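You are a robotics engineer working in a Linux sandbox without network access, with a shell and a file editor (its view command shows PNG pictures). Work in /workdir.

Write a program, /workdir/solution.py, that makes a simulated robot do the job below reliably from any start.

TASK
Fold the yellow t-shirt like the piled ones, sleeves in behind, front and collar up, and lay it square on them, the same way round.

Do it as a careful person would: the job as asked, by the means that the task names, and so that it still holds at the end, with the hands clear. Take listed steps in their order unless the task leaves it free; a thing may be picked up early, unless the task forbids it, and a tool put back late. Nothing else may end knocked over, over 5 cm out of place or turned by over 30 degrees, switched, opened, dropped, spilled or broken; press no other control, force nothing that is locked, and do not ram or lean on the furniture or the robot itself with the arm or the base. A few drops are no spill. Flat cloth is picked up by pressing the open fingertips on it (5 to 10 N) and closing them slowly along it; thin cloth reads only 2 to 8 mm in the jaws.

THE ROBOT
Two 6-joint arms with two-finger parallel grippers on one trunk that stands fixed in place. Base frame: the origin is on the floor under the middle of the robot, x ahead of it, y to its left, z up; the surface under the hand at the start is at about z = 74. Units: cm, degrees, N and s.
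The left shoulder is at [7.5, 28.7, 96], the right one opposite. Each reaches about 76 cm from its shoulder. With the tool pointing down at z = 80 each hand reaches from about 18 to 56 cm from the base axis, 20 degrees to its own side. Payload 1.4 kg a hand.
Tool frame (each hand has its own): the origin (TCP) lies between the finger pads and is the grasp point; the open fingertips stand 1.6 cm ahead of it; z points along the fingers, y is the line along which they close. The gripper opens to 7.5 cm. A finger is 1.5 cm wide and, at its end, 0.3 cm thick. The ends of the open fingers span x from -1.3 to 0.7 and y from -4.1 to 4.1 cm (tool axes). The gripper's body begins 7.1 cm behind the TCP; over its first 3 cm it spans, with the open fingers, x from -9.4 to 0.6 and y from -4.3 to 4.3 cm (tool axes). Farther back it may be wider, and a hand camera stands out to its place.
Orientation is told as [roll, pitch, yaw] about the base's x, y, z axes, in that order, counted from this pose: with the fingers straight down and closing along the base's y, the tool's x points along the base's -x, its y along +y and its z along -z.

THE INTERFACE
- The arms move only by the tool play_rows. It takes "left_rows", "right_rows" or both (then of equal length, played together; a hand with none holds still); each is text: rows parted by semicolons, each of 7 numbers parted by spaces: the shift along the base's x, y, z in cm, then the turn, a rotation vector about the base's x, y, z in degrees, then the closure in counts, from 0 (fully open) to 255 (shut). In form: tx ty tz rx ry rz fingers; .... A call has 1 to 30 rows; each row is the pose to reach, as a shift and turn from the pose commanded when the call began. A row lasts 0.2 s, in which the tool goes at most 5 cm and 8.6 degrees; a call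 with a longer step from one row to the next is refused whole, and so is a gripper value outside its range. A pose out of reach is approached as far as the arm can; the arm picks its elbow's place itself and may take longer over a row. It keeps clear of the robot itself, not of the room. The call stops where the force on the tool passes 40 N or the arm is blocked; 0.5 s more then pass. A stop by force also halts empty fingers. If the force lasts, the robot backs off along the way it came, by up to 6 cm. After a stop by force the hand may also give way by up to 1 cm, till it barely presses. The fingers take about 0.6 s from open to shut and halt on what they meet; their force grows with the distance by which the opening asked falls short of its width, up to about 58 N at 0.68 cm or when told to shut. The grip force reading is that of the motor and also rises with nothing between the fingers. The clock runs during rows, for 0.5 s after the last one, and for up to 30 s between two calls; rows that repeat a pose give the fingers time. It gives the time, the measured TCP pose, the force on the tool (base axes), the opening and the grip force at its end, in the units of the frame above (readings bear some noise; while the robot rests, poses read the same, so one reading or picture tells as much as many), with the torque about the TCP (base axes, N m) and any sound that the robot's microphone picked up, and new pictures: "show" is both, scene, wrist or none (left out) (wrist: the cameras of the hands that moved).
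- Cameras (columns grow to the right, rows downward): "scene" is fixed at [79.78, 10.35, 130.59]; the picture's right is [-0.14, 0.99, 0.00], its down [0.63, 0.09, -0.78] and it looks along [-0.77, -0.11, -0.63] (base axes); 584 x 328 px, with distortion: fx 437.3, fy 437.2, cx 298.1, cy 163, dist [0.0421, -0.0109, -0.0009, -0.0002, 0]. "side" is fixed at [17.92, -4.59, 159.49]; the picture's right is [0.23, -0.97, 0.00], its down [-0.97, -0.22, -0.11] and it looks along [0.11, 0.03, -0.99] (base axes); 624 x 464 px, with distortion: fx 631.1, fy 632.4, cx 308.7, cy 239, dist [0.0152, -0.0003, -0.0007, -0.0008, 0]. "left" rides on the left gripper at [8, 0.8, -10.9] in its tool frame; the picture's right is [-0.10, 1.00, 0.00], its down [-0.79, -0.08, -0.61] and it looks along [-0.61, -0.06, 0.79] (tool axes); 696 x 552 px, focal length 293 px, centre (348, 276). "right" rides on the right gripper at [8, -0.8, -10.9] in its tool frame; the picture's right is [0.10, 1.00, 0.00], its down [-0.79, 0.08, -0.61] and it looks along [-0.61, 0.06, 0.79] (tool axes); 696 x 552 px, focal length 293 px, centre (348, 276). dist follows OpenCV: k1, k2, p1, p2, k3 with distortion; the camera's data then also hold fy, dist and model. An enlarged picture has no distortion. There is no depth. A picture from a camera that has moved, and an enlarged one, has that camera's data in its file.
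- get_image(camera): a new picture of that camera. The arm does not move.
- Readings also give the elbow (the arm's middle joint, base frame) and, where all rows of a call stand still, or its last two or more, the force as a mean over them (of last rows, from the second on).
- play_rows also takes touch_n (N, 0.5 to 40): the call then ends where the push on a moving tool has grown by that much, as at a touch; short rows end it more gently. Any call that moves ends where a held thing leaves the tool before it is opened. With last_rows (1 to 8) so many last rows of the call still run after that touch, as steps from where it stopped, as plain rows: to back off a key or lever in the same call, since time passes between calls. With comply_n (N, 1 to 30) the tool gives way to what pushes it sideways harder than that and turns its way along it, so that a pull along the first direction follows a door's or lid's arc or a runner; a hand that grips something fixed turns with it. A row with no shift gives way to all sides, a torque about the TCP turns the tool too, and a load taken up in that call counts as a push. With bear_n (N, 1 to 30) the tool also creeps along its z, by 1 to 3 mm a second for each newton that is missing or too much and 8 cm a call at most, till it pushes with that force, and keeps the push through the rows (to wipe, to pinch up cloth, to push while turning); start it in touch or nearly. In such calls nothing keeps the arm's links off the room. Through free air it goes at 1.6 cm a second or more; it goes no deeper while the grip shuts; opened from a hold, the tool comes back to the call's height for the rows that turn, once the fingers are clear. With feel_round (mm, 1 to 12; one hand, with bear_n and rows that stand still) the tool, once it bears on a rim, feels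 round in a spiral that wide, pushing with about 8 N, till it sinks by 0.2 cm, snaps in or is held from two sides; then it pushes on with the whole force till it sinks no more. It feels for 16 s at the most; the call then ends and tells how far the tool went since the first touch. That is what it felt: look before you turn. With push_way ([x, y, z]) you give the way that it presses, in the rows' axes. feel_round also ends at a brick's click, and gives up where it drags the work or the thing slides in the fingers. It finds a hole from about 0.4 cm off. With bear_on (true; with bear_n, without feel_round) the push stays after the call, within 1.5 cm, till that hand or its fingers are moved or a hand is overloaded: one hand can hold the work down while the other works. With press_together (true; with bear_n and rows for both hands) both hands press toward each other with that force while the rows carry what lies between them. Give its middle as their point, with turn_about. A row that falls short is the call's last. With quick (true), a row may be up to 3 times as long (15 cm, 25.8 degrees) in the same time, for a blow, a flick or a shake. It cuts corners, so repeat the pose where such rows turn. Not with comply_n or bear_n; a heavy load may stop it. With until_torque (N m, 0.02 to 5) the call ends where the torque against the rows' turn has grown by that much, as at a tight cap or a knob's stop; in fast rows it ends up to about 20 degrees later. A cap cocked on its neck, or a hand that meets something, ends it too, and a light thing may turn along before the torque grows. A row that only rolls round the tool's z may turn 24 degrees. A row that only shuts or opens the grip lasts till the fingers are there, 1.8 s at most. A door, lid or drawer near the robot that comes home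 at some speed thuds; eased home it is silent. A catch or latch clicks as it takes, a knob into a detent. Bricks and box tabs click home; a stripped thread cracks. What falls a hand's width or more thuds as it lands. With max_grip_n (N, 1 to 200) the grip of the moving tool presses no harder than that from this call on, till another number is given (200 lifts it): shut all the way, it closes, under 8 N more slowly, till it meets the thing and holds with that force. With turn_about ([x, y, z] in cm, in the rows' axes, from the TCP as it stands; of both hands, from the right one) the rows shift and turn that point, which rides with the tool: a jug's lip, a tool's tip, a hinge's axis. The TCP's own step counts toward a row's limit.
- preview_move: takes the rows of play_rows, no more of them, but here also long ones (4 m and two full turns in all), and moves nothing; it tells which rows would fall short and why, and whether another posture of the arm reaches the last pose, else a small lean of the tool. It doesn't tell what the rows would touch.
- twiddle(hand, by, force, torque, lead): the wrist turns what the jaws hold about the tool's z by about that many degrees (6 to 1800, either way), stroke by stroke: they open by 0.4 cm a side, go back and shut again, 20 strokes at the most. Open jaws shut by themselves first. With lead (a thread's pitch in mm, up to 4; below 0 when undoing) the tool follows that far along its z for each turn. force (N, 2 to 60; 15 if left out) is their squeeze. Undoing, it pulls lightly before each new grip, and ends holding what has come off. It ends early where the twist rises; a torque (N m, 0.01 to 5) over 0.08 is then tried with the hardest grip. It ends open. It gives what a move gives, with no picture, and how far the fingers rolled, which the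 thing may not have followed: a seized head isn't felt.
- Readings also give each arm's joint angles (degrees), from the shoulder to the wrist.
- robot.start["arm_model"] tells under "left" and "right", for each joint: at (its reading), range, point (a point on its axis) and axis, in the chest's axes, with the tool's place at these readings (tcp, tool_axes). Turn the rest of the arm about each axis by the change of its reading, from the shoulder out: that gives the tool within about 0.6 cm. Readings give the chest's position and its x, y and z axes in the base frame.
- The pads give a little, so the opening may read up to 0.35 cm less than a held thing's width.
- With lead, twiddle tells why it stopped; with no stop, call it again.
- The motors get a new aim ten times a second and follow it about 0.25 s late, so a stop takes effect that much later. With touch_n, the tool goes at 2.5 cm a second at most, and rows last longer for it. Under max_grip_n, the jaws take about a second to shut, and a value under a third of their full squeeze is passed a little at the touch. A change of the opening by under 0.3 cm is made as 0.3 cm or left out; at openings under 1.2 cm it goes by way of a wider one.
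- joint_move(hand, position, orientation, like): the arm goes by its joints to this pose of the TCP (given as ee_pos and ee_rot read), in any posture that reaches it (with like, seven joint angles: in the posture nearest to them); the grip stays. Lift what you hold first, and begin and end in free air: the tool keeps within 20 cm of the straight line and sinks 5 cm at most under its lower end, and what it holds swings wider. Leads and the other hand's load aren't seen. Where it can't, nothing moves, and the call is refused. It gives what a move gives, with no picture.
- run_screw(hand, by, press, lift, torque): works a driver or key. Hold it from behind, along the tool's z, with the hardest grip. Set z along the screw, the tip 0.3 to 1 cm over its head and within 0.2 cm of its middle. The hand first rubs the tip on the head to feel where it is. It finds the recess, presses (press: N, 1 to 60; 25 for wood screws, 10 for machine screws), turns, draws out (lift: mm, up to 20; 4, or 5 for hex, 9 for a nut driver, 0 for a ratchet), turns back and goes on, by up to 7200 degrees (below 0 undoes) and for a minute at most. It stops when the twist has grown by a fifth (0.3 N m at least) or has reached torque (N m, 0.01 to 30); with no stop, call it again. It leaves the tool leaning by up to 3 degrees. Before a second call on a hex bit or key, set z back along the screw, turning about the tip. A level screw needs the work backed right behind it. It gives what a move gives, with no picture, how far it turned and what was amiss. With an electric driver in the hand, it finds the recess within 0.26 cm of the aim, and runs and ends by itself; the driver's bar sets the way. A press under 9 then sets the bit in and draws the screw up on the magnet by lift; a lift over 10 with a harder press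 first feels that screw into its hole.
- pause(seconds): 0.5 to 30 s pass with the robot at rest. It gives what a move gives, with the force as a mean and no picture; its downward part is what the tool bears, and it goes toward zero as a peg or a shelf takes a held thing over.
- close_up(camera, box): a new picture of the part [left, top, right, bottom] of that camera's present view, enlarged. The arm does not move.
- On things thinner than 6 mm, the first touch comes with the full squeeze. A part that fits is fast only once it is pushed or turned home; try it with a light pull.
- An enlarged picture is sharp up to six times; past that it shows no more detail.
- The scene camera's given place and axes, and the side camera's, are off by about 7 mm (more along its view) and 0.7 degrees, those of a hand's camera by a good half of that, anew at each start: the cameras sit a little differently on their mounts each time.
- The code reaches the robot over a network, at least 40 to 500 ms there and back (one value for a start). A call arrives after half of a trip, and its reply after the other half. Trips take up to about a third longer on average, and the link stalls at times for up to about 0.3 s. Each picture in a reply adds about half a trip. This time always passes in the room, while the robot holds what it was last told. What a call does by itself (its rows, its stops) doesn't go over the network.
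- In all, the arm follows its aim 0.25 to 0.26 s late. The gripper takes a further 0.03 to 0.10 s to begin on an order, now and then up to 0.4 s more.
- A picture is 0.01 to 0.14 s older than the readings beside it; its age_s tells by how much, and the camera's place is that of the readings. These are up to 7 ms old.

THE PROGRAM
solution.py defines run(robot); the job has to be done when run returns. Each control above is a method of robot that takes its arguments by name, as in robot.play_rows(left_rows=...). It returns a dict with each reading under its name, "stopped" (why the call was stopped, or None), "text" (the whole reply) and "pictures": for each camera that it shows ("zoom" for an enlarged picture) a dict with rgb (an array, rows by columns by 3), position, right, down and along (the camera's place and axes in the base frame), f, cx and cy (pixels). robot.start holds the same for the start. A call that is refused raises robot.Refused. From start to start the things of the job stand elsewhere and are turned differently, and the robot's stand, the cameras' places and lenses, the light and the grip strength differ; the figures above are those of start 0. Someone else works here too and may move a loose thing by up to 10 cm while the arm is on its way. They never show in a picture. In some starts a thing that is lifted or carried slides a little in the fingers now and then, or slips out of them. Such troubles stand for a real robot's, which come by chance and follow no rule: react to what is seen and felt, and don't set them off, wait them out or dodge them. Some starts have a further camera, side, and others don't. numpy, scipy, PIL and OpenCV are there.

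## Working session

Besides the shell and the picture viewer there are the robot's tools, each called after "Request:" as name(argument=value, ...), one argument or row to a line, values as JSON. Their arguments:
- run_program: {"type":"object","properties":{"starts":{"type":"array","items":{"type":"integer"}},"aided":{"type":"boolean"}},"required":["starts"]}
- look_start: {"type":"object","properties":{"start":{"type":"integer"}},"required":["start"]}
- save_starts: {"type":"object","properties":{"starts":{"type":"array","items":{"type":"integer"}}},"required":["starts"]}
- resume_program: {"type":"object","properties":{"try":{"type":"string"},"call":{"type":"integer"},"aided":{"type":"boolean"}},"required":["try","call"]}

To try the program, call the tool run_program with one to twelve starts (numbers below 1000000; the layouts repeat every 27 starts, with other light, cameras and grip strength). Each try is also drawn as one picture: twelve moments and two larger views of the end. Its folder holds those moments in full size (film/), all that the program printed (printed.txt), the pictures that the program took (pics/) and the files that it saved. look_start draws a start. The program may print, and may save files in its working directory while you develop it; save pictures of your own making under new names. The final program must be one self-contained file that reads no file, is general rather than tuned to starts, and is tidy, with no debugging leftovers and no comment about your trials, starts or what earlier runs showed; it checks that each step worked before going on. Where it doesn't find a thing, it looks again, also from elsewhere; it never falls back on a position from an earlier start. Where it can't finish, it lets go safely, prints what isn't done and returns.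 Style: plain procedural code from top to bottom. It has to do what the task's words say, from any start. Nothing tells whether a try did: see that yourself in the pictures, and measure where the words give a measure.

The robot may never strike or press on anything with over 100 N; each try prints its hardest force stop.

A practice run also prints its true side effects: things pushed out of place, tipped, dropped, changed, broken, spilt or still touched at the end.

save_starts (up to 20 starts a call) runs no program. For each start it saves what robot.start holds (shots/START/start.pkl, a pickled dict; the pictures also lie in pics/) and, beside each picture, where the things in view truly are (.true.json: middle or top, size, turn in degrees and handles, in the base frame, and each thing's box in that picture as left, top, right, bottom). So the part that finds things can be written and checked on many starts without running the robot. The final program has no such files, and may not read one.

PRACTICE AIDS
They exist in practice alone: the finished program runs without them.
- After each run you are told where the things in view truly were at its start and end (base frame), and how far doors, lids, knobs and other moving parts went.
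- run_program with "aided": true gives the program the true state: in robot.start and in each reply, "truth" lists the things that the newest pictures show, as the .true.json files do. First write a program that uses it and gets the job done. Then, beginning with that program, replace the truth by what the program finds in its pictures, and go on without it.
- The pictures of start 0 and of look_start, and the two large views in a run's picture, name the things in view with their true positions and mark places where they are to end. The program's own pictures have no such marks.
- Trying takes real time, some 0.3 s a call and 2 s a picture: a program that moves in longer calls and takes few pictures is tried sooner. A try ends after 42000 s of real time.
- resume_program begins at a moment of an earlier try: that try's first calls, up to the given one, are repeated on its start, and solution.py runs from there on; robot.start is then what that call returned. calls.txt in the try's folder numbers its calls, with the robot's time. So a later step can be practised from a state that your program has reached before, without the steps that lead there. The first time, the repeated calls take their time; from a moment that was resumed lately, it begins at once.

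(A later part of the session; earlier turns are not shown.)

```bash
cd /workdir && ls && wc -l final.py && cat final.py
```

```text
__pycache__
asg.py
b17.py
bmv.py
cal1.py
cal2.pkl
cal2.py
chk.py
chk2.py
chk3.py
clos.py
cmp.py
col.py
coll.py
coll2.py
coll3.py
core.py
dbg10.py
dbg11.py
dev.py
dist.py
drw.py
edg.pkl
edg.py
edg2.py
elb.py
ev.py
exp16.py
exp3.py
exp33.py
exp_full.py
fake.py
fake2.py
fin.py
fin2.py
fin3.py
final.py
final_v1.py
final_v10.py
final_v11.py
final_v12.py
final_v13.py
final_v2.py
final_v3.py
final_v4.py
final_v5.py
final_v6.py
final_v7.py
final_v8.py
final_v9.py
fk.sh
flaps.py
fs.py
gaps.py
hang.py
hg.py
hov.py
hov2.py
hov3.py
hovv.pkl
jfit.py
kin.py
l12.py
lay.py
layouts.pkl
lc.py
lib.py
lm.py
lm2.py
lm3.py
lm4.py
lm5.py
lm6.py
m_right.png
m_scene.png
m_side.png
mont.py
off.py
ortho.py
oth.py
ov.py
pcl.py
perr.py
perr2.py
pics
pile.py
plat.py
plat2.py
pstat.py
pv.py
rate.py
raw.py
reach.py
reach2.py
reach3.py
rep.py
res.py
res2.py
res3.py
res4.py
res5.py
res6.py
runs
sheet.py
shots
skw.py
slv.py
solution.py
splay.py
st2.py
st3.py
start0
steps.py
strips.py
t3.py
t4.py
t5.py
tab.py
tab2.py
tcal.py
tips.py
tips2.py
tk.py
tk2.py
tmpl.py
tp.py
two.py
v.png
v036.png
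v037.png
v038.png
v2.png
vis.py
wid.py
wrap.py
wrapper.py
1138 final.py
"""Folds the yellow t-shirt and lays it on the pile.

Each side is pinched along its fold line, lifted and laid down under the body. The strip is then lifted by its
middle, so that it hangs in half, and is laid on the pile collar first. A pile that the left hand can't reach over is
slid nearer for that, and slid back afterwards.

Lengths are in cm and angles in degrees. A frame is (x, y, heading); places in it are (along, across).
A pose is (fingertip place, tool axes, opening).
"""
import cv2
import numpy as np
from scipy import ndimage
from scipy.optimize import least_squares
from scipy.spatial.transform import Rotation

HANDS = ("left", "right")
SIDE = {"left": 1, "right": -1}
X, Y, Z = np.eye(3)

# The robot.
DOWN = np.diag([-1.0, 1.0, -1.0])
TIP = np.array([0.0, 0.0, 1.6])
OPEN = 7.5
SHOULDER = {hand: np.array([6.0, 30.0 * SIDE[hand], 96.0]) for hand in HANDS}
PLATFORM = np.array([[-20, -42, 60], [17.6, 42, 85]])
HAND_BALLS = np.array([[-6.5, 2.5, -10], [-6.5, -2.5, -10], [-2, 2.5, -10], [-2, -2.5, -10], [4, 0, -11],
                       [8.3, 0, -11.5], [0, 0, -4]])
BALL_RADII = np.array([4, 4, 5, 4.5, 4.5, 4.5, 5.5, 4.5, 4, 3.5, 3.5, 3.5, 3.5, 1.5, 2.7, 2.5])
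# Usual size of an arm's errors: six joints, shifts in tool and base axes, the camera's turn and shift.
ERROR_SPREAD = np.array([0.5, 1, 1, 2, 2, 3] + [0.5] * 3 + [0.6] * 3 + [0.4] * 3 + [0.35] * 3)
FIRM = 1e3
DRAW_LAG = 1.6

# The things: heights, and clockwise outlines about the middle of the flat shirt's hem and of a piled shirt.
TABLE = 74.0
CLOTH = TABLE + 0.25
PILE_RIM = TABLE + 3.3
PILE_TOP = TABLE + 4.0
HALF_SHIRT = np.array([(0, 15.1), (23.3, 15.1), (22, 18.9), (30, 23.8), (30.8, 23.1), (35.3, 14.5), (38.9, 6.8),
                       (40.1, 5.1), (39.1, 3)])
SHIRT = np.vstack([HALF_SHIRT, (38.7, 0), HALF_SHIRT[::-1] * [1, -1]])
PILE = np.array([(-9.8, 0), (-9.2, 6.3), (-7.8, 7.7), (-2.1, 7.6), (5.9, 8.2), (7.3, 6.7), (7.9, 5), (8.9, 4.1),
                 (8.2, -0.4), (8.9, -4.8), (7.9, -5.9), (7.3, -7.5), (6.4, -8.6), (-8.2, -8.4), (-9.1, -7.5)])
PILE_MISS = 0.7
PILE_SIDE = 9.0
PILE_RADIUS = 6.1
PUSH_ROLL = 25.0
UNFOLDED = 30.0
DARK = 40
LOOKOUTS = ((30, 0), (44, 0), (34, -20), (34, 20))

# The side folds: by side, how far from the middle the first and the second hand pinch, how far they lift inward and
# up, and the least and most by which the shirt is drawn along as it is laid down.
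FOLD_LINE = {-1: (8.25, 8.8), 1: (9.0, 9.25)}
FOLD_LIFT = {-1: (14.3, 15.9), 1: (17.0, 14.3)}
FOLD_DRAG = {-1: (6, 13), 1: (2.5, 2.5)}
SIDE_GRIPS = (2.8, 34.0)
SIDE_GAP = 4.0
# From close above, an outline shows this much too far out; an arm's error grows by this factor as it bears down.
OUTLINE_SWELL = 0.65
STRAY_GROWTH = 1.5

# The half fold: where it is pinched, how it is held, and where it is laid on the pile.
HALF_LINE = 18.9
HALF_SKEW = -2.0
HALF_GRIP = 5.0
HALF_MARGIN = 2.8
HALF_GAP = 7.2
HANG = 17.6
TUCK = 28.0
STRETCH = 0.7
HOLD_SLACK = (0.8, 0.3)
LAID_GRIP = -7.4

# How far the hands can work, and how far the pile may be left from its place.
EASY_REACH = 71.0
FULL_REACH = 73.0
NEAREST_GRIP = 23.0
FARTHEST_GRIP = 57.2
MOST_DRAWN = 3.7

state = {}


class Trouble(Exception):
    pass


def must(done, trouble):
    if not done:
        raise Trouble(trouble)


# ---------------------------------------------------------------- geometry

def rotation(vector):
    return Rotation.from_rotvec(vector, degrees=True).as_matrix()


def turn_between(axes, other):
    return Rotation.from_matrix(other @ axes.T).as_rotvec(degrees=True)


def angle_between(axes, other):
    return np.linalg.norm(turn_between(axes, other))


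def unit(vector):
    return vector / np.sqrt(vector @ vector)


def cross(a, b):
    return np.array([a[1] * b[2] - a[2] * b[1], a[2] * b[0] - a[0] * b[2], a[0] * b[1] - a[1] * b[0]])


def tool_axes(yaw=0.0, roll=0.0, pitch=0.0):
    """Axes of a tool whose pinched ridge heads along yaw, rolled about the ridge and pitched along it."""
    return Rotation.from_euler("ZXY", [yaw, roll, pitch], degrees=True).as_matrix() @ DOWN


def to_local(frame, points):
    return (points[..., :2] - frame[:2]) @ rotation(frame[2] * Z)[:2, :2]


def to_base(frame, along, across, z=TABLE):
    return np.array([frame[0], frame[1], z]) + rotation(frame[2] * Z) @ [along, across, 0]


def outside_by(points, polygon):
    """Signed distance of points from a polygon."""
    sides = np.roll(polygon, -1, 0) - polygon
    rel = points[:, None] - polygon
    share = np.clip((rel * sides).sum(2) / (sides ** 2).sum(1), 0, 1)
    distance = np.linalg.norm(rel - share[..., None] * sides, axis=2).min(1)
    spans = (rel[..., 1] > 0) != (rel[..., 1] > sides[:, 1])
    right = (sides[:, 0] * rel[..., 1] - sides[:, 1] * rel[..., 0]) * sides[:, 1] > 0
    return np.where((spans & right).sum(1) % 2, -distance, distance)


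# ---------------------------------------------------------------- arm model

def linkage(hand, position, axes):
    """Joint points, joint axes and the room to the joints' stops (about degrees) at a TCP pose."""
    base = SHOULDER[hand]
    wrist = position - 16.7 * axes[:, 2] - 4.32 * axes[:, 0]
    out = unit((wrist - base) * [1, 1, 0])
    normal = cross(Z, out)
    link = unit(axes[:, 2] - normal * (axes[:, 2] @ normal))
    swing = cross(normal, link)
    shoulder, knuckle = base + 2 * out, wrist - 7.37 * link
    span = np.linalg.norm(knuckle - shoulder)
    rise = np.arctan2((knuckle - shoulder) @ Z, (knuckle - shoulder) @ out)
    rise += np.arccos(np.clip((span ** 2 + 26.4 ** 2 - 25.22 ** 2) / (2 * span * 26.4), -1, 1))
    elbow = shoulder + 26.4 * (np.cos(rise) * out + np.sin(rise) * Z)
    fore = knuckle - elbow
    bend = np.degrees(np.arctan2(cross(fore, link) @ normal, fore @ link)) - 13.76
    lean = np.degrees(np.arcsin(axes[:, 2] @ normal))
    roll = np.degrees(np.arctan2(axes[:, 0] @ cross(axes[:, 2], swing), axes[:, 0] @ swing))
    room = np.array([79 - abs(bend), 88 - abs(lean), 118 - abs(roll), 6 * (51 - span)])
    return (np.array([base, shoulder, elbow, knuckle, wrist, wrist]),
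            np.array([Z, normal, normal, normal, swing, axes[:, 2]]), room)


def error_terms(hand, position, axes):
    """How the errors of an arm shift and turn its tool at a read pose."""
    points, joint_axes, _ = linkage(hand, position, axes)
    return np.c_[np.radians(cross(joint_axes.T, (position - points).T)), axes, np.eye(3)], joint_axes.T


def pose_error(terms, errors):
    return terms[0] @ errors[:12], rotation(terms[1] @ errors[:6])


def read_pose(reply, hand):
    turned = Rotation.from_euler("xyz", reply[hand + "_ee_rot"], degrees=True)
    return np.array(reply[hand + "_ee_pos"], float), turned.as_matrix() @ DOWN


def tip_pose(hand, position, axes):
    """True fingertip place and tool axes for a read TCP pose."""
    shift, twist = pose_error(error_terms(hand, position, axes), state["errors"][hand])
    return position + shift + twist @ axes @ TIP, twist @ axes


def tcp_pose(hand, tip, axes):
    """TCP pose to command so that the fingertips truly come to a place."""
    position, read = tip - axes @ TIP, axes
    for _ in range(2):
        shift, twist = pose_error(error_terms(hand, position, read), state["errors"][hand])
        position, read = tip - axes @ TIP - shift, twist.T @ axes
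    return position, read


def joint_room(hand, tip, axes):
    return linkage(hand, *tcp_pose(hand, tip, axes))[2]


def balls(hand, tip, axes):
    """Centres of the balls that enclose an arm with its hand and camera."""
    position = tip - axes @ TIP
    (_, shoulder, elbow, knuckle, wrist, _), joint_axes, _ = linkage(hand, position, axes)
    return np.vstack([shoulder + np.outer([1 / 3, 2 / 3, 1], elbow - shoulder),
                      elbow + np.outer([0.25, 0.5, 0.75, 1], knuckle - elbow),
                      wrist, wrist - 6.5 * joint_axes[4], position + HAND_BALLS @ axes.T])


def arm_clearance(left, right):
    return (np.linalg.norm(left[:, None] - right, axis=2) - BALL_RADII[:, None] - BALL_RADII).min(1)


def room_clearance(centres):
    """Clearance of an arm's outer balls from the table and from the robot's own platform."""
    beside = np.maximum(np.maximum(PLATFORM[0] - centres, centres - PLATFORM[1]), 0)
    inside = np.where(beside.any(1), 0, PLATFORM[1, 0] - centres[:, 0])
    return (np.minimum(np.linalg.norm(beside, axis=1) - inside, centres[:, 2] - TABLE) - BALL_RADII)[3:]


def pile_clearance(centres, pile):
    """Clearance of an arm's outer balls from the pile."""
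    beside = np.c_[outside_by(to_local(pile, centres), PILE), centres[:, 2] - PILE_TOP]
    return (np.linalg.norm(np.maximum(beside, 0), axis=1) - BALL_RADII)[3:]


def postures(wishes, firmness, slack=np.zeros((3, 2)), pile=None):
    """Tip places and tool angles near the wished ones that the arms reach, clear of each other, the room and a pile.

    wishes: hand -> (tip, [yaw, roll, pitch]); firmness: hand -> cost of a degree off each angle;
    slack: as columns, two shifts that all tips may readily make together. Also gives the remaining strain.
    """
    def unpack(guess):
        return {hand: (tip + slack @ guess[:2], angles + offsets / np.array(firmness[hand]))
                for (hand, (tip, angles)), offsets in zip(wishes.items(), guess[2:].reshape(-1, 3))}

    def strains(guess):
        parts, centres = [], []
        for hand, (tip, angles) in unpack(guess).items():
            axes = tool_axes(*angles)
            centres.append(balls(hand, tip, axes))
            parts += [6 - joint_room(hand, tip, axes), 4 * (1.2 - room_clearance(centres[-1]))]
            if pile is not None:
                parts.append(4 * (2.4 - pile_clearance(centres[-1], pile)))
        if len(centres) == 2:
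            parts.append(1.5 * (4.6 - arm_clearance(*centres)))
        return np.r_[guess, np.logaddexp(0, np.concatenate(parts) - 1)]

    fit = least_squares(strains, np.zeros(2 + 3 * len(wishes)), max_nfev=40, ftol=1e-3)
    return unpack(fit.x), np.sqrt(2 * fit.cost)


def posed(plan, gap):
    return {hand: (tip, tool_axes(*angles), gap) for hand, (tip, angles) in plan.items()}


def shifted(pose, shift, gap=None):
    return pose[0] + shift, pose[1], pose[2] if gap is None else gap


# ---------------------------------------------------------------- motion

def aimed_pose(hand):
    """The pose that a hand was last sent to."""
    return (*tip_pose(hand, *state["aim"][hand]), state["gap"][hand])


def reached_tip(hand):
    return tip_pose(hand, *read_pose(state["reply"], hand))[0]


def thickness(hand):
    return state["reply"][hand + "_finger_gap"]


def send(paths, **options):
    """Plays one row for each pose of the hands' paths; tells whether all rows ran."""
    rows, ends = {}, {}
    for hand, poses in paths.items():
        origin, origin_axes = state["aim"][hand]
        lines = []
        for tip, axes, gap in poses:
            position, read = ends[hand] = tcp_pose(hand, tip, axes)
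            step = np.r_[position - origin, turn_between(origin_axes, read)]
            lines.append(" ".join(f"{value:.3f}" for value in step) + f" {round(255 * (1 - gap / OPEN))}")
        rows[hand + "_rows"] = ";".join(lines)
    state["reply"] = reply = state["robot"].play_rows(**rows, **options)
    state["gap"].update({hand: poses[-1][2] for hand, poses in paths.items()})
    state["stopped"] = bool(reply["stopped"])
    whole = not state["stopped"] and "out of reach" not in reply["text"]
    if not whole:
        settle(0.5)
        ends = {hand: read_pose(state["reply"], hand) for hand in paths}
    state["aim"].update(ends)
    return whole


def settle(seconds=1.5):
    """Lets the arms' swing die away, which their readings don't show."""
    state["reply"] = reply = state["robot"].pause(seconds=seconds)
    if reply["stopped"]:
        state["aim"] = {hand: read_pose(reply, hand) for hand in HANDS}


def within_reach(hand, tip, axes):
    """The tool axes, turned as little as it takes for the arm to reach a place."""
    def lacks(twist):
        return np.r_[0.05 * twist, np.maximum(3.5 - joint_room(hand, tip, rotation(twist) @ axes), 0)]

    if not lacks(np.zeros(3)).any():
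        return axes
    return rotation(least_squares(lacks, np.zeros(3), x_scale=5, max_nfev=15, ftol=1e-3).x) @ axes


def at_ease(hand, pose):
    """A pose in free air, drawn in toward the shoulder if the arm would be so straight that it reads false forces."""
    lack = max(10.5 - joint_room(hand, *pose[:2])[3], 0) / 6
    return shifted(pose, lack * unit((SHOULDER[hand] - pose[0]) * [1, 1, 0]))


def between(a, b, share):
    return a[0] + share * (b[0] - a[0]), rotation(share * turn_between(a[1], b[1])) @ a[1], a[2] + share * (b[2] - a[2])


def spans(routes, length, angle):
    """For each leg of the routes, how many steps of a length or angle the busier hand needs."""
    return np.max([[max(np.linalg.norm(b[0] - a[0]) / length, angle_between(a[1], b[1]) / angle, 0.003)
                    for a, b in zip(poses, poses[1:])] for poses in routes.values()], 0)


def detailed(routes):
    """Routes from where the hands are, in short steps that the arms can reach."""
    routes = {hand: [aimed_pose(hand)] + poses for hand, poses in routes.items()}
    counts = spans(routes, 5, 15).astype(int) + 1
    for hand, poses in routes.items():
        steps = [between(a, b, share) for a, b, count in zip(poses, poses[1:], counts)
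                 for share in np.arange(1, count + 1) / count]
        routes[hand] = poses[:1] + [(tip, within_reach(hand, tip, axes), gap) for tip, axes, gap in steps]
    return routes


def eased(routes, speed):
    """Paths, a pose for each row, that take the hands along their routes in step, gently at both ends."""
    routes = detailed(routes)
    marks = np.r_[0, np.cumsum(spans(routes, speed, 7.5))]
< truncated lines 481-958 >
... view, = look([hand])
    edge = to_local(frame, on_plane(view, view["shirt"][1], CLOTH))
    edge = thinned(edge[(side * edge[:, 1] > -2) & (np.linalg.norm(edge - grip, axis=1) < 20)], 120)
    if len(edge) < 120:
        return 0.0
    fit = least_squares(lambda shift: np.r_[outside_by(edge - shift, state["outline"]), 0.5 * shift], np.zeros(2),
                        loss="soft_l1", f_scale=0.2)
    return np.clip(STRAY_GROWTH * (fit.x[1] - side * OUTLINE_SWELL), -1.8, 1.8)


def pinch_side(grips, frame, side, hand):
    """Pinches one end of a fold line; at the shoulder, where the arm is stretched, after aiming anew."""
    tip, angles = grips["pinch"][hand]
    grip = to_local(frame, tip)
    if grip[0] > HALF_LINE:
        tip = to_base(frame, grip[0], grip[1] + stray(frame, side, hand, grip), CLOTH)
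        grips["pinch"].update(postures({hand: (tip, angles)}, {hand: [0.3, FIRM, 0.2]})[0])
    pinch(grips, [hand], SIDE_GAP, 0.2)


def pinch_in_turn(grips, frame, side):
    first, second = grips["order"]
    pinch_side(grips, frame, side, first)
    poses = posed(grips["pinch"], SIDE_GAP)
    aside = poses[first][0] + 0.8 * Z, tool_axes(*grips["aside"]), 0
    over = [at_ease(second, shifted(poses[second], [0, SIDE[second] * out, up])) for out, up in ((10, 9), (2, 6))]
    must(move({first: [aside, aside], second: over}), "the second hand didn't get over the t-shirt")
    settle(0.5)
    pinch_side(grips, frame, side, second)


def side_route(grips, outward, side, drag):
    """The way that lifts a side until its sleeve hangs, and lays the body down over it."""
    inward, height = FOLD_LIFT[side]
    end = drag - SIDE_GAP / 2
    route = []
    for out, up, roll in ((-1.5, 4, 12), (-inward, height, 8), ((end - 5 - inward) / 2, height / 2 + 2.1, 15),
                          (end - 5, 4.2, 25), (end, 0.7, 25)):
        wishes = {hand: (tip + out * outward + up * Z, angles - [0, side * roll, 0])
                  for hand, (tip, angles) in grips["pinch"].items()}
        route.append(posed(postures(wishes, {hand: [0.15, 0.04, 0.1] for hand in HANDS})[0], 0))
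    return route


def draw_shirt_near(frame, edges):
    """Draws the flat shirt toward the robot if its shoulders are at the end of the arms' reach; gives its frame."""
    for _ in range(2):
        shift = (FARTHEST_GRIP - to_base(frame, SIDE_GRIPS[1], 0)[0]) * X
        if shift[0] < -2:
            draw({hand: to_base(frame, 3.5, SIDE[hand] * 11, CLOTH) for hand in HANDS}, shift)
            (frame, _, _), = locate(frame + shift, edges)
    return frame


def fold_side(frame, edges, side):
    """Folds one side with its sleeve under the body; gives the shirt's new frame and long edges."""
    for _ in range(3):
        frame, edges, grips = approach(frame, edges, lambda place, _: side_grips(place, side), SIDE_GAP)
        outward = rotation(frame[2] * Z) @ (side * Y)
        drag = np.clip(4 - side * to_base(frame, 20, 0)[1], *FOLD_DRAG[side])
        pinch_in_turn(grips, frame, side)
        route = side_route(grips, outward, side, drag)
        if follow(route[:2], 3) and follow(route[2:], 2):
            release()
            frame = frame + np.r_[drag * outward[:2], 0]
        else:
            lay_back(grips)
        folded, unfolded = locate(frame, {**edges, side: min(FOLD_LINE[side])}, edges)
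        if folded[2] < 2.2:
            return folded[:2]
        frame = min(folded, unfolded, key=lambda fit: fit[2])[0]
    raise Trouble("a sleeve wouldn't fold in")


# ---------------------------------------------------------------- sliding the pile

def left_reach(pile):
    """How far the left hand has to reach to lay the shirt on the pile."""
    return max(np.linalg.norm((to_base(pile, along, HALF_GRIP) - SHOULDER["left"])[:2])
               for along in (LAID_GRIP, LAID_GRIP + HANG))


def handy_place(pile):
    """The nearest frame, along an arc to the left, where both hands reach over the pile with ease."""
    for shift in range(3, 26):
        places = [np.r_[to_base(pile + [0, 0, turn / 2], 0, shift)[:2], pile[2] + turn] for turn in range(3 * shift)]
        place = next((place for place in places if left_reach(place) < EASY_REACH), None)
        if place is not None:
            return place
    raise Trouble("the pile is out of reach")


def push_line(start, goal, side):
    """Ends of the straight push on one side of the pile that takes it from one frame to another."""
    def turn_error(ends):
        way, arm = (ends[1] - ends[0])[:2], start[:2] - ends[0][:2]
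        lead = np.arctan2(way[0] * arm[1] - way[1] * arm[0], way @ arm)
        growth = np.exp(np.linalg.norm(way) * np.linalg.norm(arm) / (arm @ arm + PILE_RADIUS ** 2))
        return abs(np.degrees(2 * np.arctan(growth * np.tan(lead / 2)) - lead) - goal[2] + start[2])

    return min(([to_base(frame, along, side * PILE_SIDE, TABLE + 1.5) for frame in (start, goal)]
                for along in np.arange(-6, 6, 0.25)), key=turn_error)


def slide(start, goal, side):
    """Pushes the pile at its lowest shirt, with the shut fingers of the right hand."""
    def beside(frame, tip, back=0, up=0):
        angles = np.array([frame[2] - 15, -PUSH_ROLL, 0] if side > 0 else [frame[2] - 75, 0, 12])
        wish = tip + to_base([0, 0, frame[2]], 0, side * back, up), angles
        return posed(postures({"right": wish}, {"right": [0.05, 0.2, 0.1]})[0], 0.5)["right"]

    first, last = push_line(start, goal, side)
    must(travel({"right": beside(start, first, 5, 10)}) and move({"right": [beside(start, first, 3)]}, 2.5),
         "the hand didn't get beside the pile")
    move({"right": [beside(start, first)] + 2 * [beside(goal, last)]}, 1.0)
    tip = aimed_pose("right")[0]
    move({"right": [beside(goal, tip, 3, 0.5), beside(goal, tip, 5, 10)]})


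def note_slid(goal):
    """Finds the pile after it was moved toward a goal, and notes how far it went."""
    pile = find_pile(goal)
    state["slid"] += pile - state["pile"]
    state["pile"] = pile


def bring_near():
    """Slides the pile, if need be, until both hands reach over it."""
    for _ in range(3):
        if left_reach(state["pile"]) > FULL_REACH:
            goal = handy_place(state["pile"])
            slide(state["pile"], goal, -1)
            note_slid(goal)
    must(left_reach(state["pile"]) <= FULL_REACH, "the pile wouldn't slide within reach")


def lack_of_room(pile):
    """How much nearer the pile's fold lies to the robot's platform than the hands and their cameras need."""
    nearest = min(to_base(pile, LAID_GRIP, across)[0] for across in (-HALF_GRIP, HALF_GRIP))
    return NEAREST_GRIP + np.interp(abs(pile[2]), (22, 32), (0, 3.3)) - nearest


def make_room():
    """Draws the pile out a little, if need be, until the hands fit between its fold and the robot's platform."""
    for _ in range(3):
        pile = state["pile"]
        shift = min(lack_of_room(pile), MOST_DRAWN - state["slid"][0]) * X
        if shift[0] > 0.9 or state["slid"][0] > MOST_DRAWN + 0.6:
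            draw({"right": to_base(pile, 0, 0, PILE_TOP) + 3 * unit(shift)}, shift)
            note_slid(pile + shift)


def put_back():
    """Slides the pile back to where it stood."""
    pile, home = state["pile"], state["pile"] - state["slid"]
    for _ in range(3):
        aside = to_local(home, pile)[1]
        if np.hypot(aside, (pile - home)[2] / 8) > 2.2:
            park_left()
            slide(pile, home, np.sign(aside))
            pile = find_top(home)
    must(np.linalg.norm((pile - home)[:2]) < 4.8 and abs(pile - home)[2] < 25, "it wouldn't slide all the way")


# ---------------------------------------------------------------- the half fold, onto the pile

def half_grips(frame, edges):
    """Grips side by side across the middle of the strip, with the hands leant apart."""
    middle = (edges[1] - edges[-1]) / 2
    apart = np.clip(edges[1] - middle - HALF_MARGIN, HALF_GRIP - 1, HALF_GRIP)
    fold = np.r_[to_base(frame, HALF_LINE, middle)[:2], frame[2] + HALF_SKEW]
    wishes = {hand: (to_base(fold, 0, SIDE[hand] * apart, CLOTH + 0.6), np.array([fold[2] - 90, 0, pitch]))
              for hand, pitch in zip(HANDS, (-35, 20))}
    plan, _ = postures(wishes, {hand: [0.15, FIRM, 0.04] for hand in HANDS}, pile=state["pile"])
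    return {"order": HANDS[::-1], "pinch": plan}


def fold_frame(tips):
    """The frame between two fingertip places, heading toward the collar."""
    x, y, _ = tips["left"] - tips["right"]
    return np.r_[(tips["left"] + tips["right"])[:2] / 2, np.degrees(np.arctan2(-x, y))]


def holding(grips, frame, z, roll=0.0, tuck=1.0):
    """Poses of the hands that hold the fold taut across a frame, turned inward to keep its edges from spreading."""
    tips = {hand: tip for hand, (tip, _) in grips["pinch"].items()}
    apart = np.linalg.norm(tips["left"] - tips["right"]) / 2 + STRETCH
    yaw = frame[2] - fold_frame(tips)[2]
    wishes = {hand: (to_base(frame, 0, SIDE[hand] * apart, z), angles + [yaw, roll, -SIDE[hand] * tuck * TUCK])
              for hand, (_, angles) in grips["pinch"].items()}
    slack = rotation(frame[2] * Z)[:, :2] * HOLD_SLACK
    return posed(postures(wishes, {hand: [0.12, 0.07, 0.04 + 0.08 * tuck] for hand in HANDS}, slack)[0], 0)


def over_pile(pile, rest):
    """Frame and height of the fold while some length of the shirt is still to be laid on the pile."""
    return np.r_[to_base(pile, LAID_GRIP + rest, 0)[:2], pile[2]], PILE_TOP + 2.2 + 0.9 * rest


def lift_middle(frame, edges):
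    """Takes up the strip by its middle so that it hangs in half; gives the grips."""
    for _ in range(3):
        frame, edges, grips = approach(frame, edges, half_grips, HALF_GAP)
        must(move({hand: [shifted(pose, 4 * Z)] for hand, pose in posed(grips["pinch"], HALF_GAP).items()}),
             "the hands didn't get over the t-shirt")
        settle(0.5)
        pinch(grips, HANDS, HALF_GAP, 0.42)
        fold = fold_frame({hand: tip for hand, (tip, _) in grips["pinch"].items()})
        if follow([holding(grips, fold, CLOTH + 5, tuck=0.3), holding(grips, fold, PILE_TOP + HANG + 1.5)], 2.5):
            return grips
        lay_back(grips)
        (frame, edges, miss), = locate(frame, edges)
        must(miss < 2.5, "it slipped from the fingers")
    raise Trouble("it kept slipping from the fingers")


def carry(grips, pile):
    """Takes the hanging shirt to where it just clears the pile's front."""
    start = fold_frame({hand: aimed_pose(hand)[0] for hand in HANDS})
    goal, z = over_pile(pile, HANG + 1)
    must(follow([holding(grips, start + share * (goal - start), z) for share in (0.33, 0.67, 1)], 2.5),
         "it didn't get to the pile")


def laid_miss(view, pile):
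    """How far left of the pile's middle the laid shirt's front half lies, and whether a pleat juts out ahead."""
    inner, edge = (to_local(pile, points) for points in points_of([view], "shirt", PILE_TOP + 1.3))
    band = (abs(inner[:, 0] - 3.5) < 1.8) & (abs(inner[:, 1]) < PILE_SIDE + 4)
    if band.sum() < 200:
        return 0.0, False
    right, left = np.percentile(inner[band, 1], [0.3, 99.7])
    if not framed(view["shirt"][0][band], view["light"]).all():
        left = max(left, right + 2 * PILE_SIDE)
    return np.clip((left + right) / 2, -2.5, 2.5), (edge[:, 0] > PILE[:, 0].max() + 1).sum() > 10


def lay(grips, aim, tuck):
    """Lays the hanging shirt down and back on a frame, without letting go; gives the way that the hands took."""
    route = [holding(grips, *over_pile(aim, rest), roll, tuck * share)
             for rest, roll, share in ((12.5, 4, 1), (9, 8, 1), (5, 14, 0.6), (2.5, 20, 0.3), (0, 20, 0))]
    must(follow(route, 2) or max(reached_tip(hand)[2] for hand in HANDS) < PILE_TOP + 5.5,
         "it couldn't be laid down")
    return route


def stack(grips):
    """Carries the hanging shirt over the pile, checks the pile's place and lays the shirt on it, anew if it is off."""
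    carry(grips, state["pile"])
    views = look(["right"])
    if shows(views, "pile"):
        seen, miss = fit_pile(views, [state["pile"][2]])
        if miss < PILE_MISS and np.linalg.norm((seen - state["pile"]) / [1, 1, 4]) > 1.5:
            state["pile"] = seen
            carry(grips, seen)
    aim = state["pile"]
    route = lay(grips, aim, 1)
    for tuck in (0.7, 0.5):
        aside, pleated = laid_miss(*look(["right"]), state["pile"])
        if (abs(aside) < 0.8 and not pleated) or not both_hold():
            break
        aim = np.r_[to_base(aim, 0, -0.8 * aside)[:2], aim[2]]
        must(follow(route[-2::-1] + [holding(grips, *over_pile(aim, HANG + 1), tuck=tuck)], 2.5),
             "it couldn't be lifted to lay it anew")
        settle()
        route = lay(grips, aim, tuck)
    release()


def inspect(pile):
    """Measures the folded shirt against the pile and says so if it doesn't lie square on it."""
    park_left()
    views = pile_views(pile)
    must(shows(views, "shirt"), "it doesn't show on the pile")
    outline = to_local(pile, points_of(views, "shirt", PILE_TOP + 1)[1])
    low, high = np.percentile(outline, [1, 99], axis=0)
    off = abs(np.r_[low - PILE.min(0), high - PILE.max(0)]).max()
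    print(f"The folded t-shirt measures {high[0] - low[0]:.1f} by {high[1] - low[1]:.1f} cm; "
          f"its edges are up to {off:.1f} cm off the pile's.")
    must(off <= 2.5, "its edges are too far off the pile's")


def let_go():
    """Lowers whatever is still held, opens the hands and lifts them clear."""
    poses = {hand: aimed_pose(hand) for hand in HANDS}
    drop = max(min(pose[0][2] for pose in poses.values()) - PILE_TOP - 3, 0)
    try:
        if min(state["gap"].values()) == 0:
            move({hand: [shifted(pose, -drop * Z)] for hand, pose in poses.items()}, 2)
        low = [hand for hand in HANDS if state["gap"][hand] == 0 or aimed_pose(hand)[0][2] < PILE_TOP + 6]
        if low:
            release(low)
    except state["robot"].Refused:
        print("The hands couldn't be lifted clear.")


def fold_and_stack():
    frame, views = survey()
    edges = {-1: UNFOLDED, 1: UNFOLDED}
    frame = draw_shirt_near(frame, edges)
    for side in (-1, 1):
        frame, edges = fold_side(frame, edges, side)
    state["pile"] = find_pile(sight_pile([view for view in views if view["hand"] == "right"])[0])
    bring_near()
    make_room()
    stack(lift_middle(frame, edges))
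    inspect(state["pile"])


def run(robot):
    state.update(robot=robot, reply=robot.start, errors={hand: np.zeros(18) for hand in HANDS},
                 aim={hand: read_pose(robot.start, hand) for hand in HANDS}, gap={hand: OPEN for hand in HANDS},
                 pile=np.zeros(3), slid=np.zeros(3))
    for step, undone in ((fold_and_stack, "the yellow t-shirt isn't folded and laid square on the pile"),
                         (put_back, "the pile isn't back in its place")):
        try:
            step()
        except (Trouble, robot.Refused) as trouble:
            print(f"Not done: {undone}: {trouble}.")
            let_go()
```

```bash
cd /workdir && cat fin.py fin3.py; diff final.py final_v13.py
```

```text
"""Final packets: one ortho view each, merged from the two inspection views, with the pile's true box."""
import sys,re,glob
from strips import *
ims=[]
for a in sys.argv[2:]:
    n,_,ss=a.partition(':')
    for s in (ss.split(',') if ss else [d.split('start')[1] for d in sorted(glob.glob(f'runs/{int(n):03d}_start*'))]):
        L=runlog(n,s); vs=views(L,'after3')[-2:]
        if not vs: continue
        B=tr(L,'blue','after3'); f=np.r_[B['centre'][:2],B['yaw']+90]
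        v=min(vs,key=lambda v:abs(F.to_local(f,v['picture']['position'])[1]))
        im=ortho(v,f,79.5,-14,14,14,12); cv2.rectangle(im,(168-108,168-119),(168+108,168+119),(0,255,0),1)
        ims.append((im,f'{n}:{s} '+' '.join(re.findall(r'variant (.*)',open(f'runs/{int(n):03d}_start{s}/trace.txt').read()))))
c=int(sys.argv[1]); sheet.sheet(ims,c,min(1600//c,400))
"""Unaided runs: last two right views against the pile's true end pose. args: RUN start:x,y,yaw ..."""
import sys,sheet
from rep import *
from strips import ortho
np.set_printoptions(precision=1,suppress=True,linewidth=220,formatter={'float':lambda x:f'{x:5.1f}'})
ims=[]
for a in sys.argv[2:]:
    s,t=a.split(':'); x,y,yaw=map(float,t.split(',')); f=np.array([x,y,yaw+90]); run=f'{int(sys.argv[1]):03d}_start{s}'
    calib(run); vs=[view(p) for p in files(run) if 'right' in os.path.basename(p)][-2:] if False else [view(p) for p in [q for q in files(run) if 'right' in os.path.basename(q)][-2:]]
    o=[ortho(v,f,79.3,-14,14,14,12) for v in vs]; k=int(np.argmin([abs(F.to_local(f,v['picture']['position'])[1]) for v in vs]))
    im=np.where((o[k].sum(2)==0)[...,None],o[1-k],o[k]); cv2.rectangle(im,(168-108,168-119),(168+108,168+119),(0,255,0),1)
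    ims.append((im,f'{s} L{int(s)%27}'))
    out=[]
    for v in vs:
        e=F.to_local(f,F.on_plane(v,v['shirt'][1],79.3)); out.append(np.percentile(e,[.5,99.5],axis=0).T.ravel() if len(e) else np.zeros(4))
    print(s,*out)
sheet.sheet(ims,4,400)
60c60
< OUTLINE_SWELL = 0.65
---
> OUTLINE_SWELL = 0.55
79c79
< FARTHEST_GRIP = 57.2
---
> FARTHEST_GRIP = 62.5
729,732c729,730
<     way = shift + DRAW_LAG * unit(shift)
<     nearest = {hand: (tip + min(way[0], 0) * X, np.zeros(3)) for hand, tip in tips.items()}
<     plan, _ = postures(nearest, {hand: [0.05, 0.3, 0.1] for hand in tips})
<     plan = {hand: (tip, plan[hand][1]) for hand, tip in tips.items()}
---
>     wishes = {hand: (tip, np.zeros(3)) for hand, tip in tips.items()}
>     plan, _ = postures(wishes, {hand: [0.05, 0.3, 0.1] for hand in tips})
735a734
>     way = shift + DRAW_LAG * unit(shift)
867,868c866,868
<         shift = (FARTHEST_GRIP - to_base(frame, SIDE_GRIPS[1], 0)[0]) * X
<         if shift[0] < -2:
---
>         beyond = to_base(frame, SIDE_GRIPS[1], 0)[0] - FARTHEST_GRIP
>         if beyond > 0:
>             shift = -(beyond + 5) * X
```

```bash
cd /workdir && sed -n 395,660p final.py
```

```text
# ---------------------------------------------------------------- pictures

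def camera(view, errors):
    """True place and axes (right, down, along) of the camera of a view."""
    picture = view["picture"]
    shift, twist = pose_error(view["terms"], errors)
    arm = picture["position"] - view["position"] + view["axes"] @ errors[15:18]
    return (view["position"] + shift + twist @ arm,
            twist @ rotation(view["axes"] @ errors[12:15]) @ np.c_[picture["right"], picture["down"], picture["along"]])


def on_plane(view, pixels, z, errors=None):
    picture = view["picture"]
    place, axes = camera(view, state["errors"][view["hand"]] if errors is None else errors)
    rays = np.c_[(pixels - [picture["cx"], picture["cy"]]) / picture["f"], np.ones(len(pixels))] @ axes.T
    return place + rays * ((z - place[2]) / np.minimum(rays[:, 2], -0.05))[:, None]


def colours(rgb):
    """Log red/green and green/blue ratios against the grey of the picture, and brightness."""
    smooth = cv2.GaussianBlur(rgb.astype(np.float32), (0, 0), 0.8) + 4
    logs = np.log(smooth)
    red, yellow, light = logs[..., 0] - logs[..., 1], logs[..., 1] - logs[..., 2], smooth.max(2)
    grey = (abs(red - 0.08) < 0.25) & (abs(yellow - 0.08) < 0.28) & (light > 70)
    if grey.sum() < 500:
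        return red - 0.08, yellow - 0.1, light
    return red - np.median(red[grey]), yellow - np.median(yellow[grey]), light


def blobs(view, mask, keep):
    """The parts of a mask that lie on the table and pass a test."""
    labels, count = ndimage.label(cv2.morphologyEx(mask.astype(np.uint8), cv2.MORPH_OPEN, np.ones((3, 3), np.uint8)))
    found = np.zeros(mask.shape, bool)
    for number in np.flatnonzero(np.bincount(labels.ravel(), minlength=count + 1)[1:] > 60) + 1:
        blob = labels == number
        x, y, _ = on_plane(view, np.argwhere(blob).mean(0)[None, ::-1], TABLE + 1)[0]
        if 8 < x < 80 and abs(y) < 75 and keep(blob):
            found |= blob
    return found


def framed(pixels, image):
    """Which pixels lie clear of an image's border."""
    return ((pixels > 4) & (pixels < np.array(image.shape[::-1]) - 5)).all(1)


def rim(mask, light, least):
    """Outline pixels of a mask, without those at the picture's border, at something darker or in deep shadow."""
    mask = ndimage.binary_fill_holes(mask)
    contours, _ = cv2.findContours(mask.astype(np.uint8), cv2.RETR_EXTERNAL, cv2.CHAIN_APPROX_NONE)
    if not contours:
        return np.zeros((0, 2))
    pixels = np.vstack([contour[:, 0] for contour in contours])
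    slope = np.stack(np.gradient(cv2.GaussianBlur(mask.astype(np.float32), (0, 0), 2))[::-1], -1)
    outward = -slope[pixels[:, 1], pixels[:, 0]]
    outward /= np.linalg.norm(outward, axis=1)[:, None] + 1e-9
    inner, outer = (ndimage.map_coordinates(light, (pixels + reach * outward).T[::-1], order=1, mode="nearest")
                    for reach in (-4, 5))
    return (pixels + 0.5 * outward)[framed(pixels, mask) & (outer > least * inner) & (outer > DARK + 5)]


def make_view(reply, hand, picture):
    """A hand camera's picture with the inner and the outline pixels of the yellow shirt and of the pile's top."""
    position, axes = read_pose(reply, hand)
    red, yellow, light = colours(picture["rgb"])
    view = {"hand": hand, "picture": picture, "position": position, "axes": axes, "light": light,
            "terms": error_terms(hand, position, axes)}

    def is_yellow(blob):
        strength = np.median(yellow[blob])
        return strength > 0.55 and np.median(red[blob]) < 0.4 * strength

    shirt = blobs(view, (yellow > 0.38) & (red < 0.62 * yellow) & (red > -0.05), is_yellow)
    blue = (red < -0.22) & (yellow < 0.0) & (light > DARK)
    pile = blobs(view, blue, lambda blob: blob.sum() > 400)
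    covered = ndimage.maximum_filter(shirt, 11)
    view["shirt"] = np.argwhere(shirt[::3, ::3])[:, ::-1] * 3.0, rim(shirt, light + 255 * blue, 0.72)
    view["pile"] = np.argwhere(pile[::3, ::3])[:, ::-1] * 3.0, rim(pile, light * ~(covered & ~pile), 0.45)
    return view


def look(hands=HANDS):
    settle()
    return [make_view(state["reply"], hand, state["robot"].get_image(camera=hand)["pictures"][hand]) for hand in hands]


def shows(views, thing):
    return sum(len(view[thing][1]) for view in views) > 150


def points_of(views, thing, z):
    """Inner and outline points of a thing that lies at a height."""
    return [np.vstack([on_plane(view, view[thing][part], z) for view in views]) for part in (0, 1)]


def thinned(items, count):
    return items[np.linspace(0, len(items) - 1, min(count, len(items))).astype(int)]


def fit_outline(polygon, inner, edge, headings):
    """Frame that lays a polygon over the inner and outline points of a thing, and how far most of these miss it."""
    inner, edge = thinned(inner, 150), thinned(edge, 200)

    def misses(frame):
        return np.r_[outside_by(to_local(frame, edge), polygon),
                     np.maximum(outside_by(to_local(frame, inner), polygon), 0)]

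    moments = cv2.moments(polygon.astype(np.float32))
    middle = moments["m10"] / moments["m00"] * X
    fits = [least_squares(misses, np.r_[(np.median(inner, 0) - rotation(heading * Z) @ middle)[:2], heading],
                          loss="soft_l1", f_scale=0.3, max_nfev=20, x_scale=[1, 1, 3]) for heading in headings]
    best = min(fits, key=lambda fit: fit.cost)
    return np.r_[best.x[:2], (best.x[2] + 180) % 360 - 180], np.percentile(abs(best.fun[:len(edge)]), 85)


# ---------------------------------------------------------------- calibration

def tip_pixels(view, errors):
    """Where the two open fingertips should show in a view."""
    picture = view["picture"]
    shift, twist = pose_error(view["terms"], errors)
    tips = view["position"] + shift + np.array([[0.65, -3.95, 1.6], [0.65, 3.95, 1.6]]) @ (twist @ view["axes"]).T
    place, axes = camera(view, errors)
    local = (tips - place) @ axes
    return local[:, :2] / local[:, 2:] * picture["f"] + [picture["cx"], picture["cy"]]


def seen_tip_pixels(views):
    """Where the two open fingertips show in the views of one hand."""
    light = np.max([view["light"] for view in views], 0)
    pixels = []
    for column, row in tip_pixels(views[0], np.zeros(18)).round().astype(int):
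        patch = light[row - 30:row + 50, column - 35:column + 35]
        labels, _ = ndimage.label(patch < (np.percentile(patch, 8) + np.percentile(patch, 70)) / 2)
        rows, columns = np.nonzero(labels == np.bincount(labels[-1], labels[-1] > 0).argmax())
        pixels.append([columns[rows <= rows.min() + 2].mean() + column - 35, rows.min() + row - 30.5])
    return np.array(pixels)


def calibrate(views, frame):
    """Fits both arms' errors and the flat shirt's place and size to its outline; gives its frame if all views agree."""
    samples = []
    for view in views:
        inner, edge = (pixels[outside_by(to_local(frame, on_plane(view, pixels, CLOTH)), SHIRT) < 12]
                       for pixels in view["shirt"])
        if len(edge) > 200:
            samples.append((view, thinned(edge, 60), thinned(inner, 25)))
    own = {hand: [view for view, _, _ in samples if view["hand"] == hand] for hand in HANDS}
    if min(map(len, own.values())) < 2:
        return None
    tips = {hand: seen_tip_pixels(own[hand]) for hand in HANDS}

    def unpack(guess):
        return SHIRT * (1 + 0.02 * guess[3:5]), dict(zip(HANDS, guess[5:].reshape(2, 18) * ERROR_SPREAD))

    def outline_misses(guess):
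        outline, errors = unpack(guess)
        for view, edge, inner in samples:
            points = on_plane(view, np.vstack([edge, inner]), CLOTH, errors[view["hand"]])
            miss = outside_by(to_local(guess[:3], points), outline)
            yield miss[:len(edge)], np.maximum(miss[len(edge):], 0)

    def misses(guess, loose):
        errors = unpack(guess)[1]
        seen = np.concatenate([np.concatenate(pair) for pair in outline_misses(guess)]) / loose
        off = np.ravel([tip_pixels(own[hand][0], errors[hand]) - tips[hand] for hand in HANDS])
        shifts = np.ravel([view["terms"][0] @ errors[view["hand"]][:12] for view, _, _ in samples])
        return np.r_[seen / (1 + 4 * seen ** 2) ** 0.25, off / (1 + off ** 2 / 4) ** 0.25, shifts / 0.9, guess[3:]]

    guess = np.r_[frame, np.zeros(38)]
    for loose in (4.0, 1.2, 0.35):
        guess = least_squares(misses, guess, args=(loose,), max_nfev=25, ftol=1e-4).x
    agreeing = [view for (view, _, _), (edge, _) in zip(samples, outline_misses(guess)) if np.median(abs(edge)) < 0.35]
    if len(agreeing) < len(samples):
        return calibrate(agreeing, guess[:3]) if len(agreeing) == len(samples) - 1 > 5 else None
    state["outline"], state["errors"] = unpack(guess)
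    return guess[:3]


# ---------------------------------------------------------------- finding things

def shirt_views(frame):
    """Views of the shirt from both of its sides."""
    x, y, _ = to_base(frame, 20, 0)
    travel(side_by_side(min(x, 44), y, 16, 94, -76))
    return look()


def survey():
    """Finds the flat shirt and calibrates the arms on it; gives its frame and the views taken."""
    for lookout in (None,) + LOOKOUTS:
        if lookout:
            travel(side_by_side(*lookout, 12, 99.5))
        views = look()
        if not shows(views, "shirt"):
            continue
        frame, _ = fit_outline(SHIRT, *points_of(views, "shirt", CLOTH), (-40, 0, 40))
        x, y, _ = to_base(frame, 20, 0)
        for poses in (side_by_side(28, y, 12, 99.5), side_by_side(x - 4, y, 14, 88.5, -40)):
            travel(poses)
            views += look()
        views += shirt_views(frame)
        frame = calibrate(views, fit_outline(SHIRT, *points_of(views, "shirt", CLOTH), range(0, 360, 45))[0])
        if frame is not None:
            return frame, views
    raise Trouble("it wasn't found lying flat")


def folded_outline(edges):
    """The shirt's outline with what lies beyond its two long edges (side -> distance) folded under."""
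    outline = state["outline"]
    points = np.vstack([np.linspace(a, b, 20, endpoint=False) for a, b in zip(outline, np.roll(outline, -1, 0))])
    points = points[(points[:, 1] <= edges[1]) & (points[:, 1] >= -edges[-1])]
    return cv2.approxPolyDP(points.astype(np.float32), 0.15, True)[:, 0].astype(float)


def near_half(view, part, frame):
    """Inner or outline points on the camera's side of the shirt; a raised fold looks too wide from behind."""
    points = on_plane(view, view["shirt"][part], CLOTH + 0.3)
    return points[np.sign(to_local(frame, view["picture"]["position"])[1]) * to_local(frame, points)[:, 1] > -4]


def fit_shirt(views, frame, edges):
    """The shirt's frame, its long edges near the expected ones, and how far it differs from such a shape."""
    frame, _ = fit_outline(folded_outline(edges), *points_of(views, "shirt", CLOTH + 0.3), [frame[2]])
    inner, edge = (np.vstack([near_half(view, part, frame) for view in views]) for part in (0, 1))
    seen = dict(edges)
    for _ in range(2):
        frame, miss = fit_outline(folded_outline(seen), inner, edge, [frame[2]])
        along, across = to_local(frame, edge).T
        for side, line in edges.items():
            beside = side * across[(along > 4) & (along < 33) & (side * across > 0)]
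            if line < UNFOLDED and len(beside):
                seen[side] = np.clip(np.median(beside), line - 2.5, line + 2.5)
    return frame, seen, miss


def locate(frame, *shapes):
    """Looks at the shirt and fits each of the expected pairs of long edges to it."""
    views = shirt_views(frame)
    for lookout in LOOKOUTS:
        if shows(views, "shirt"):
            return [fit_shirt(views, frame, edges) for edges in shapes]
        travel(side_by_side(*lookout, 12, 99.5))
        views = look()
    raise Trouble("it was lost from view")


def still_there(frame, edges, hand):
    """Whether the part of the shirt under a hand lies where it was last seen."""
    view, = look([hand])
    outlines = [on_plane(view, view["shirt"][1], CLOTH + height) for height in (0, 0.6, 1.2)]
    near = np.linalg.norm(outlines[0] - view["picture"]["position"], axis=1) < 32
    if near.sum() < 50:
        return False
    misses = [abs(outside_by(to_local(frame, points[near]), folded_outline(edges))) for points in outlines]
    return np.percentile(np.min(misses, 0), 80) < 2.5


def pile_views(pile):
    """Two views from the right hand over the pile, with the pile clear of the fingers."""
    views = []
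    for yaw in (-65, 15):
        angles = np.array([yaw, 0, 0])
```

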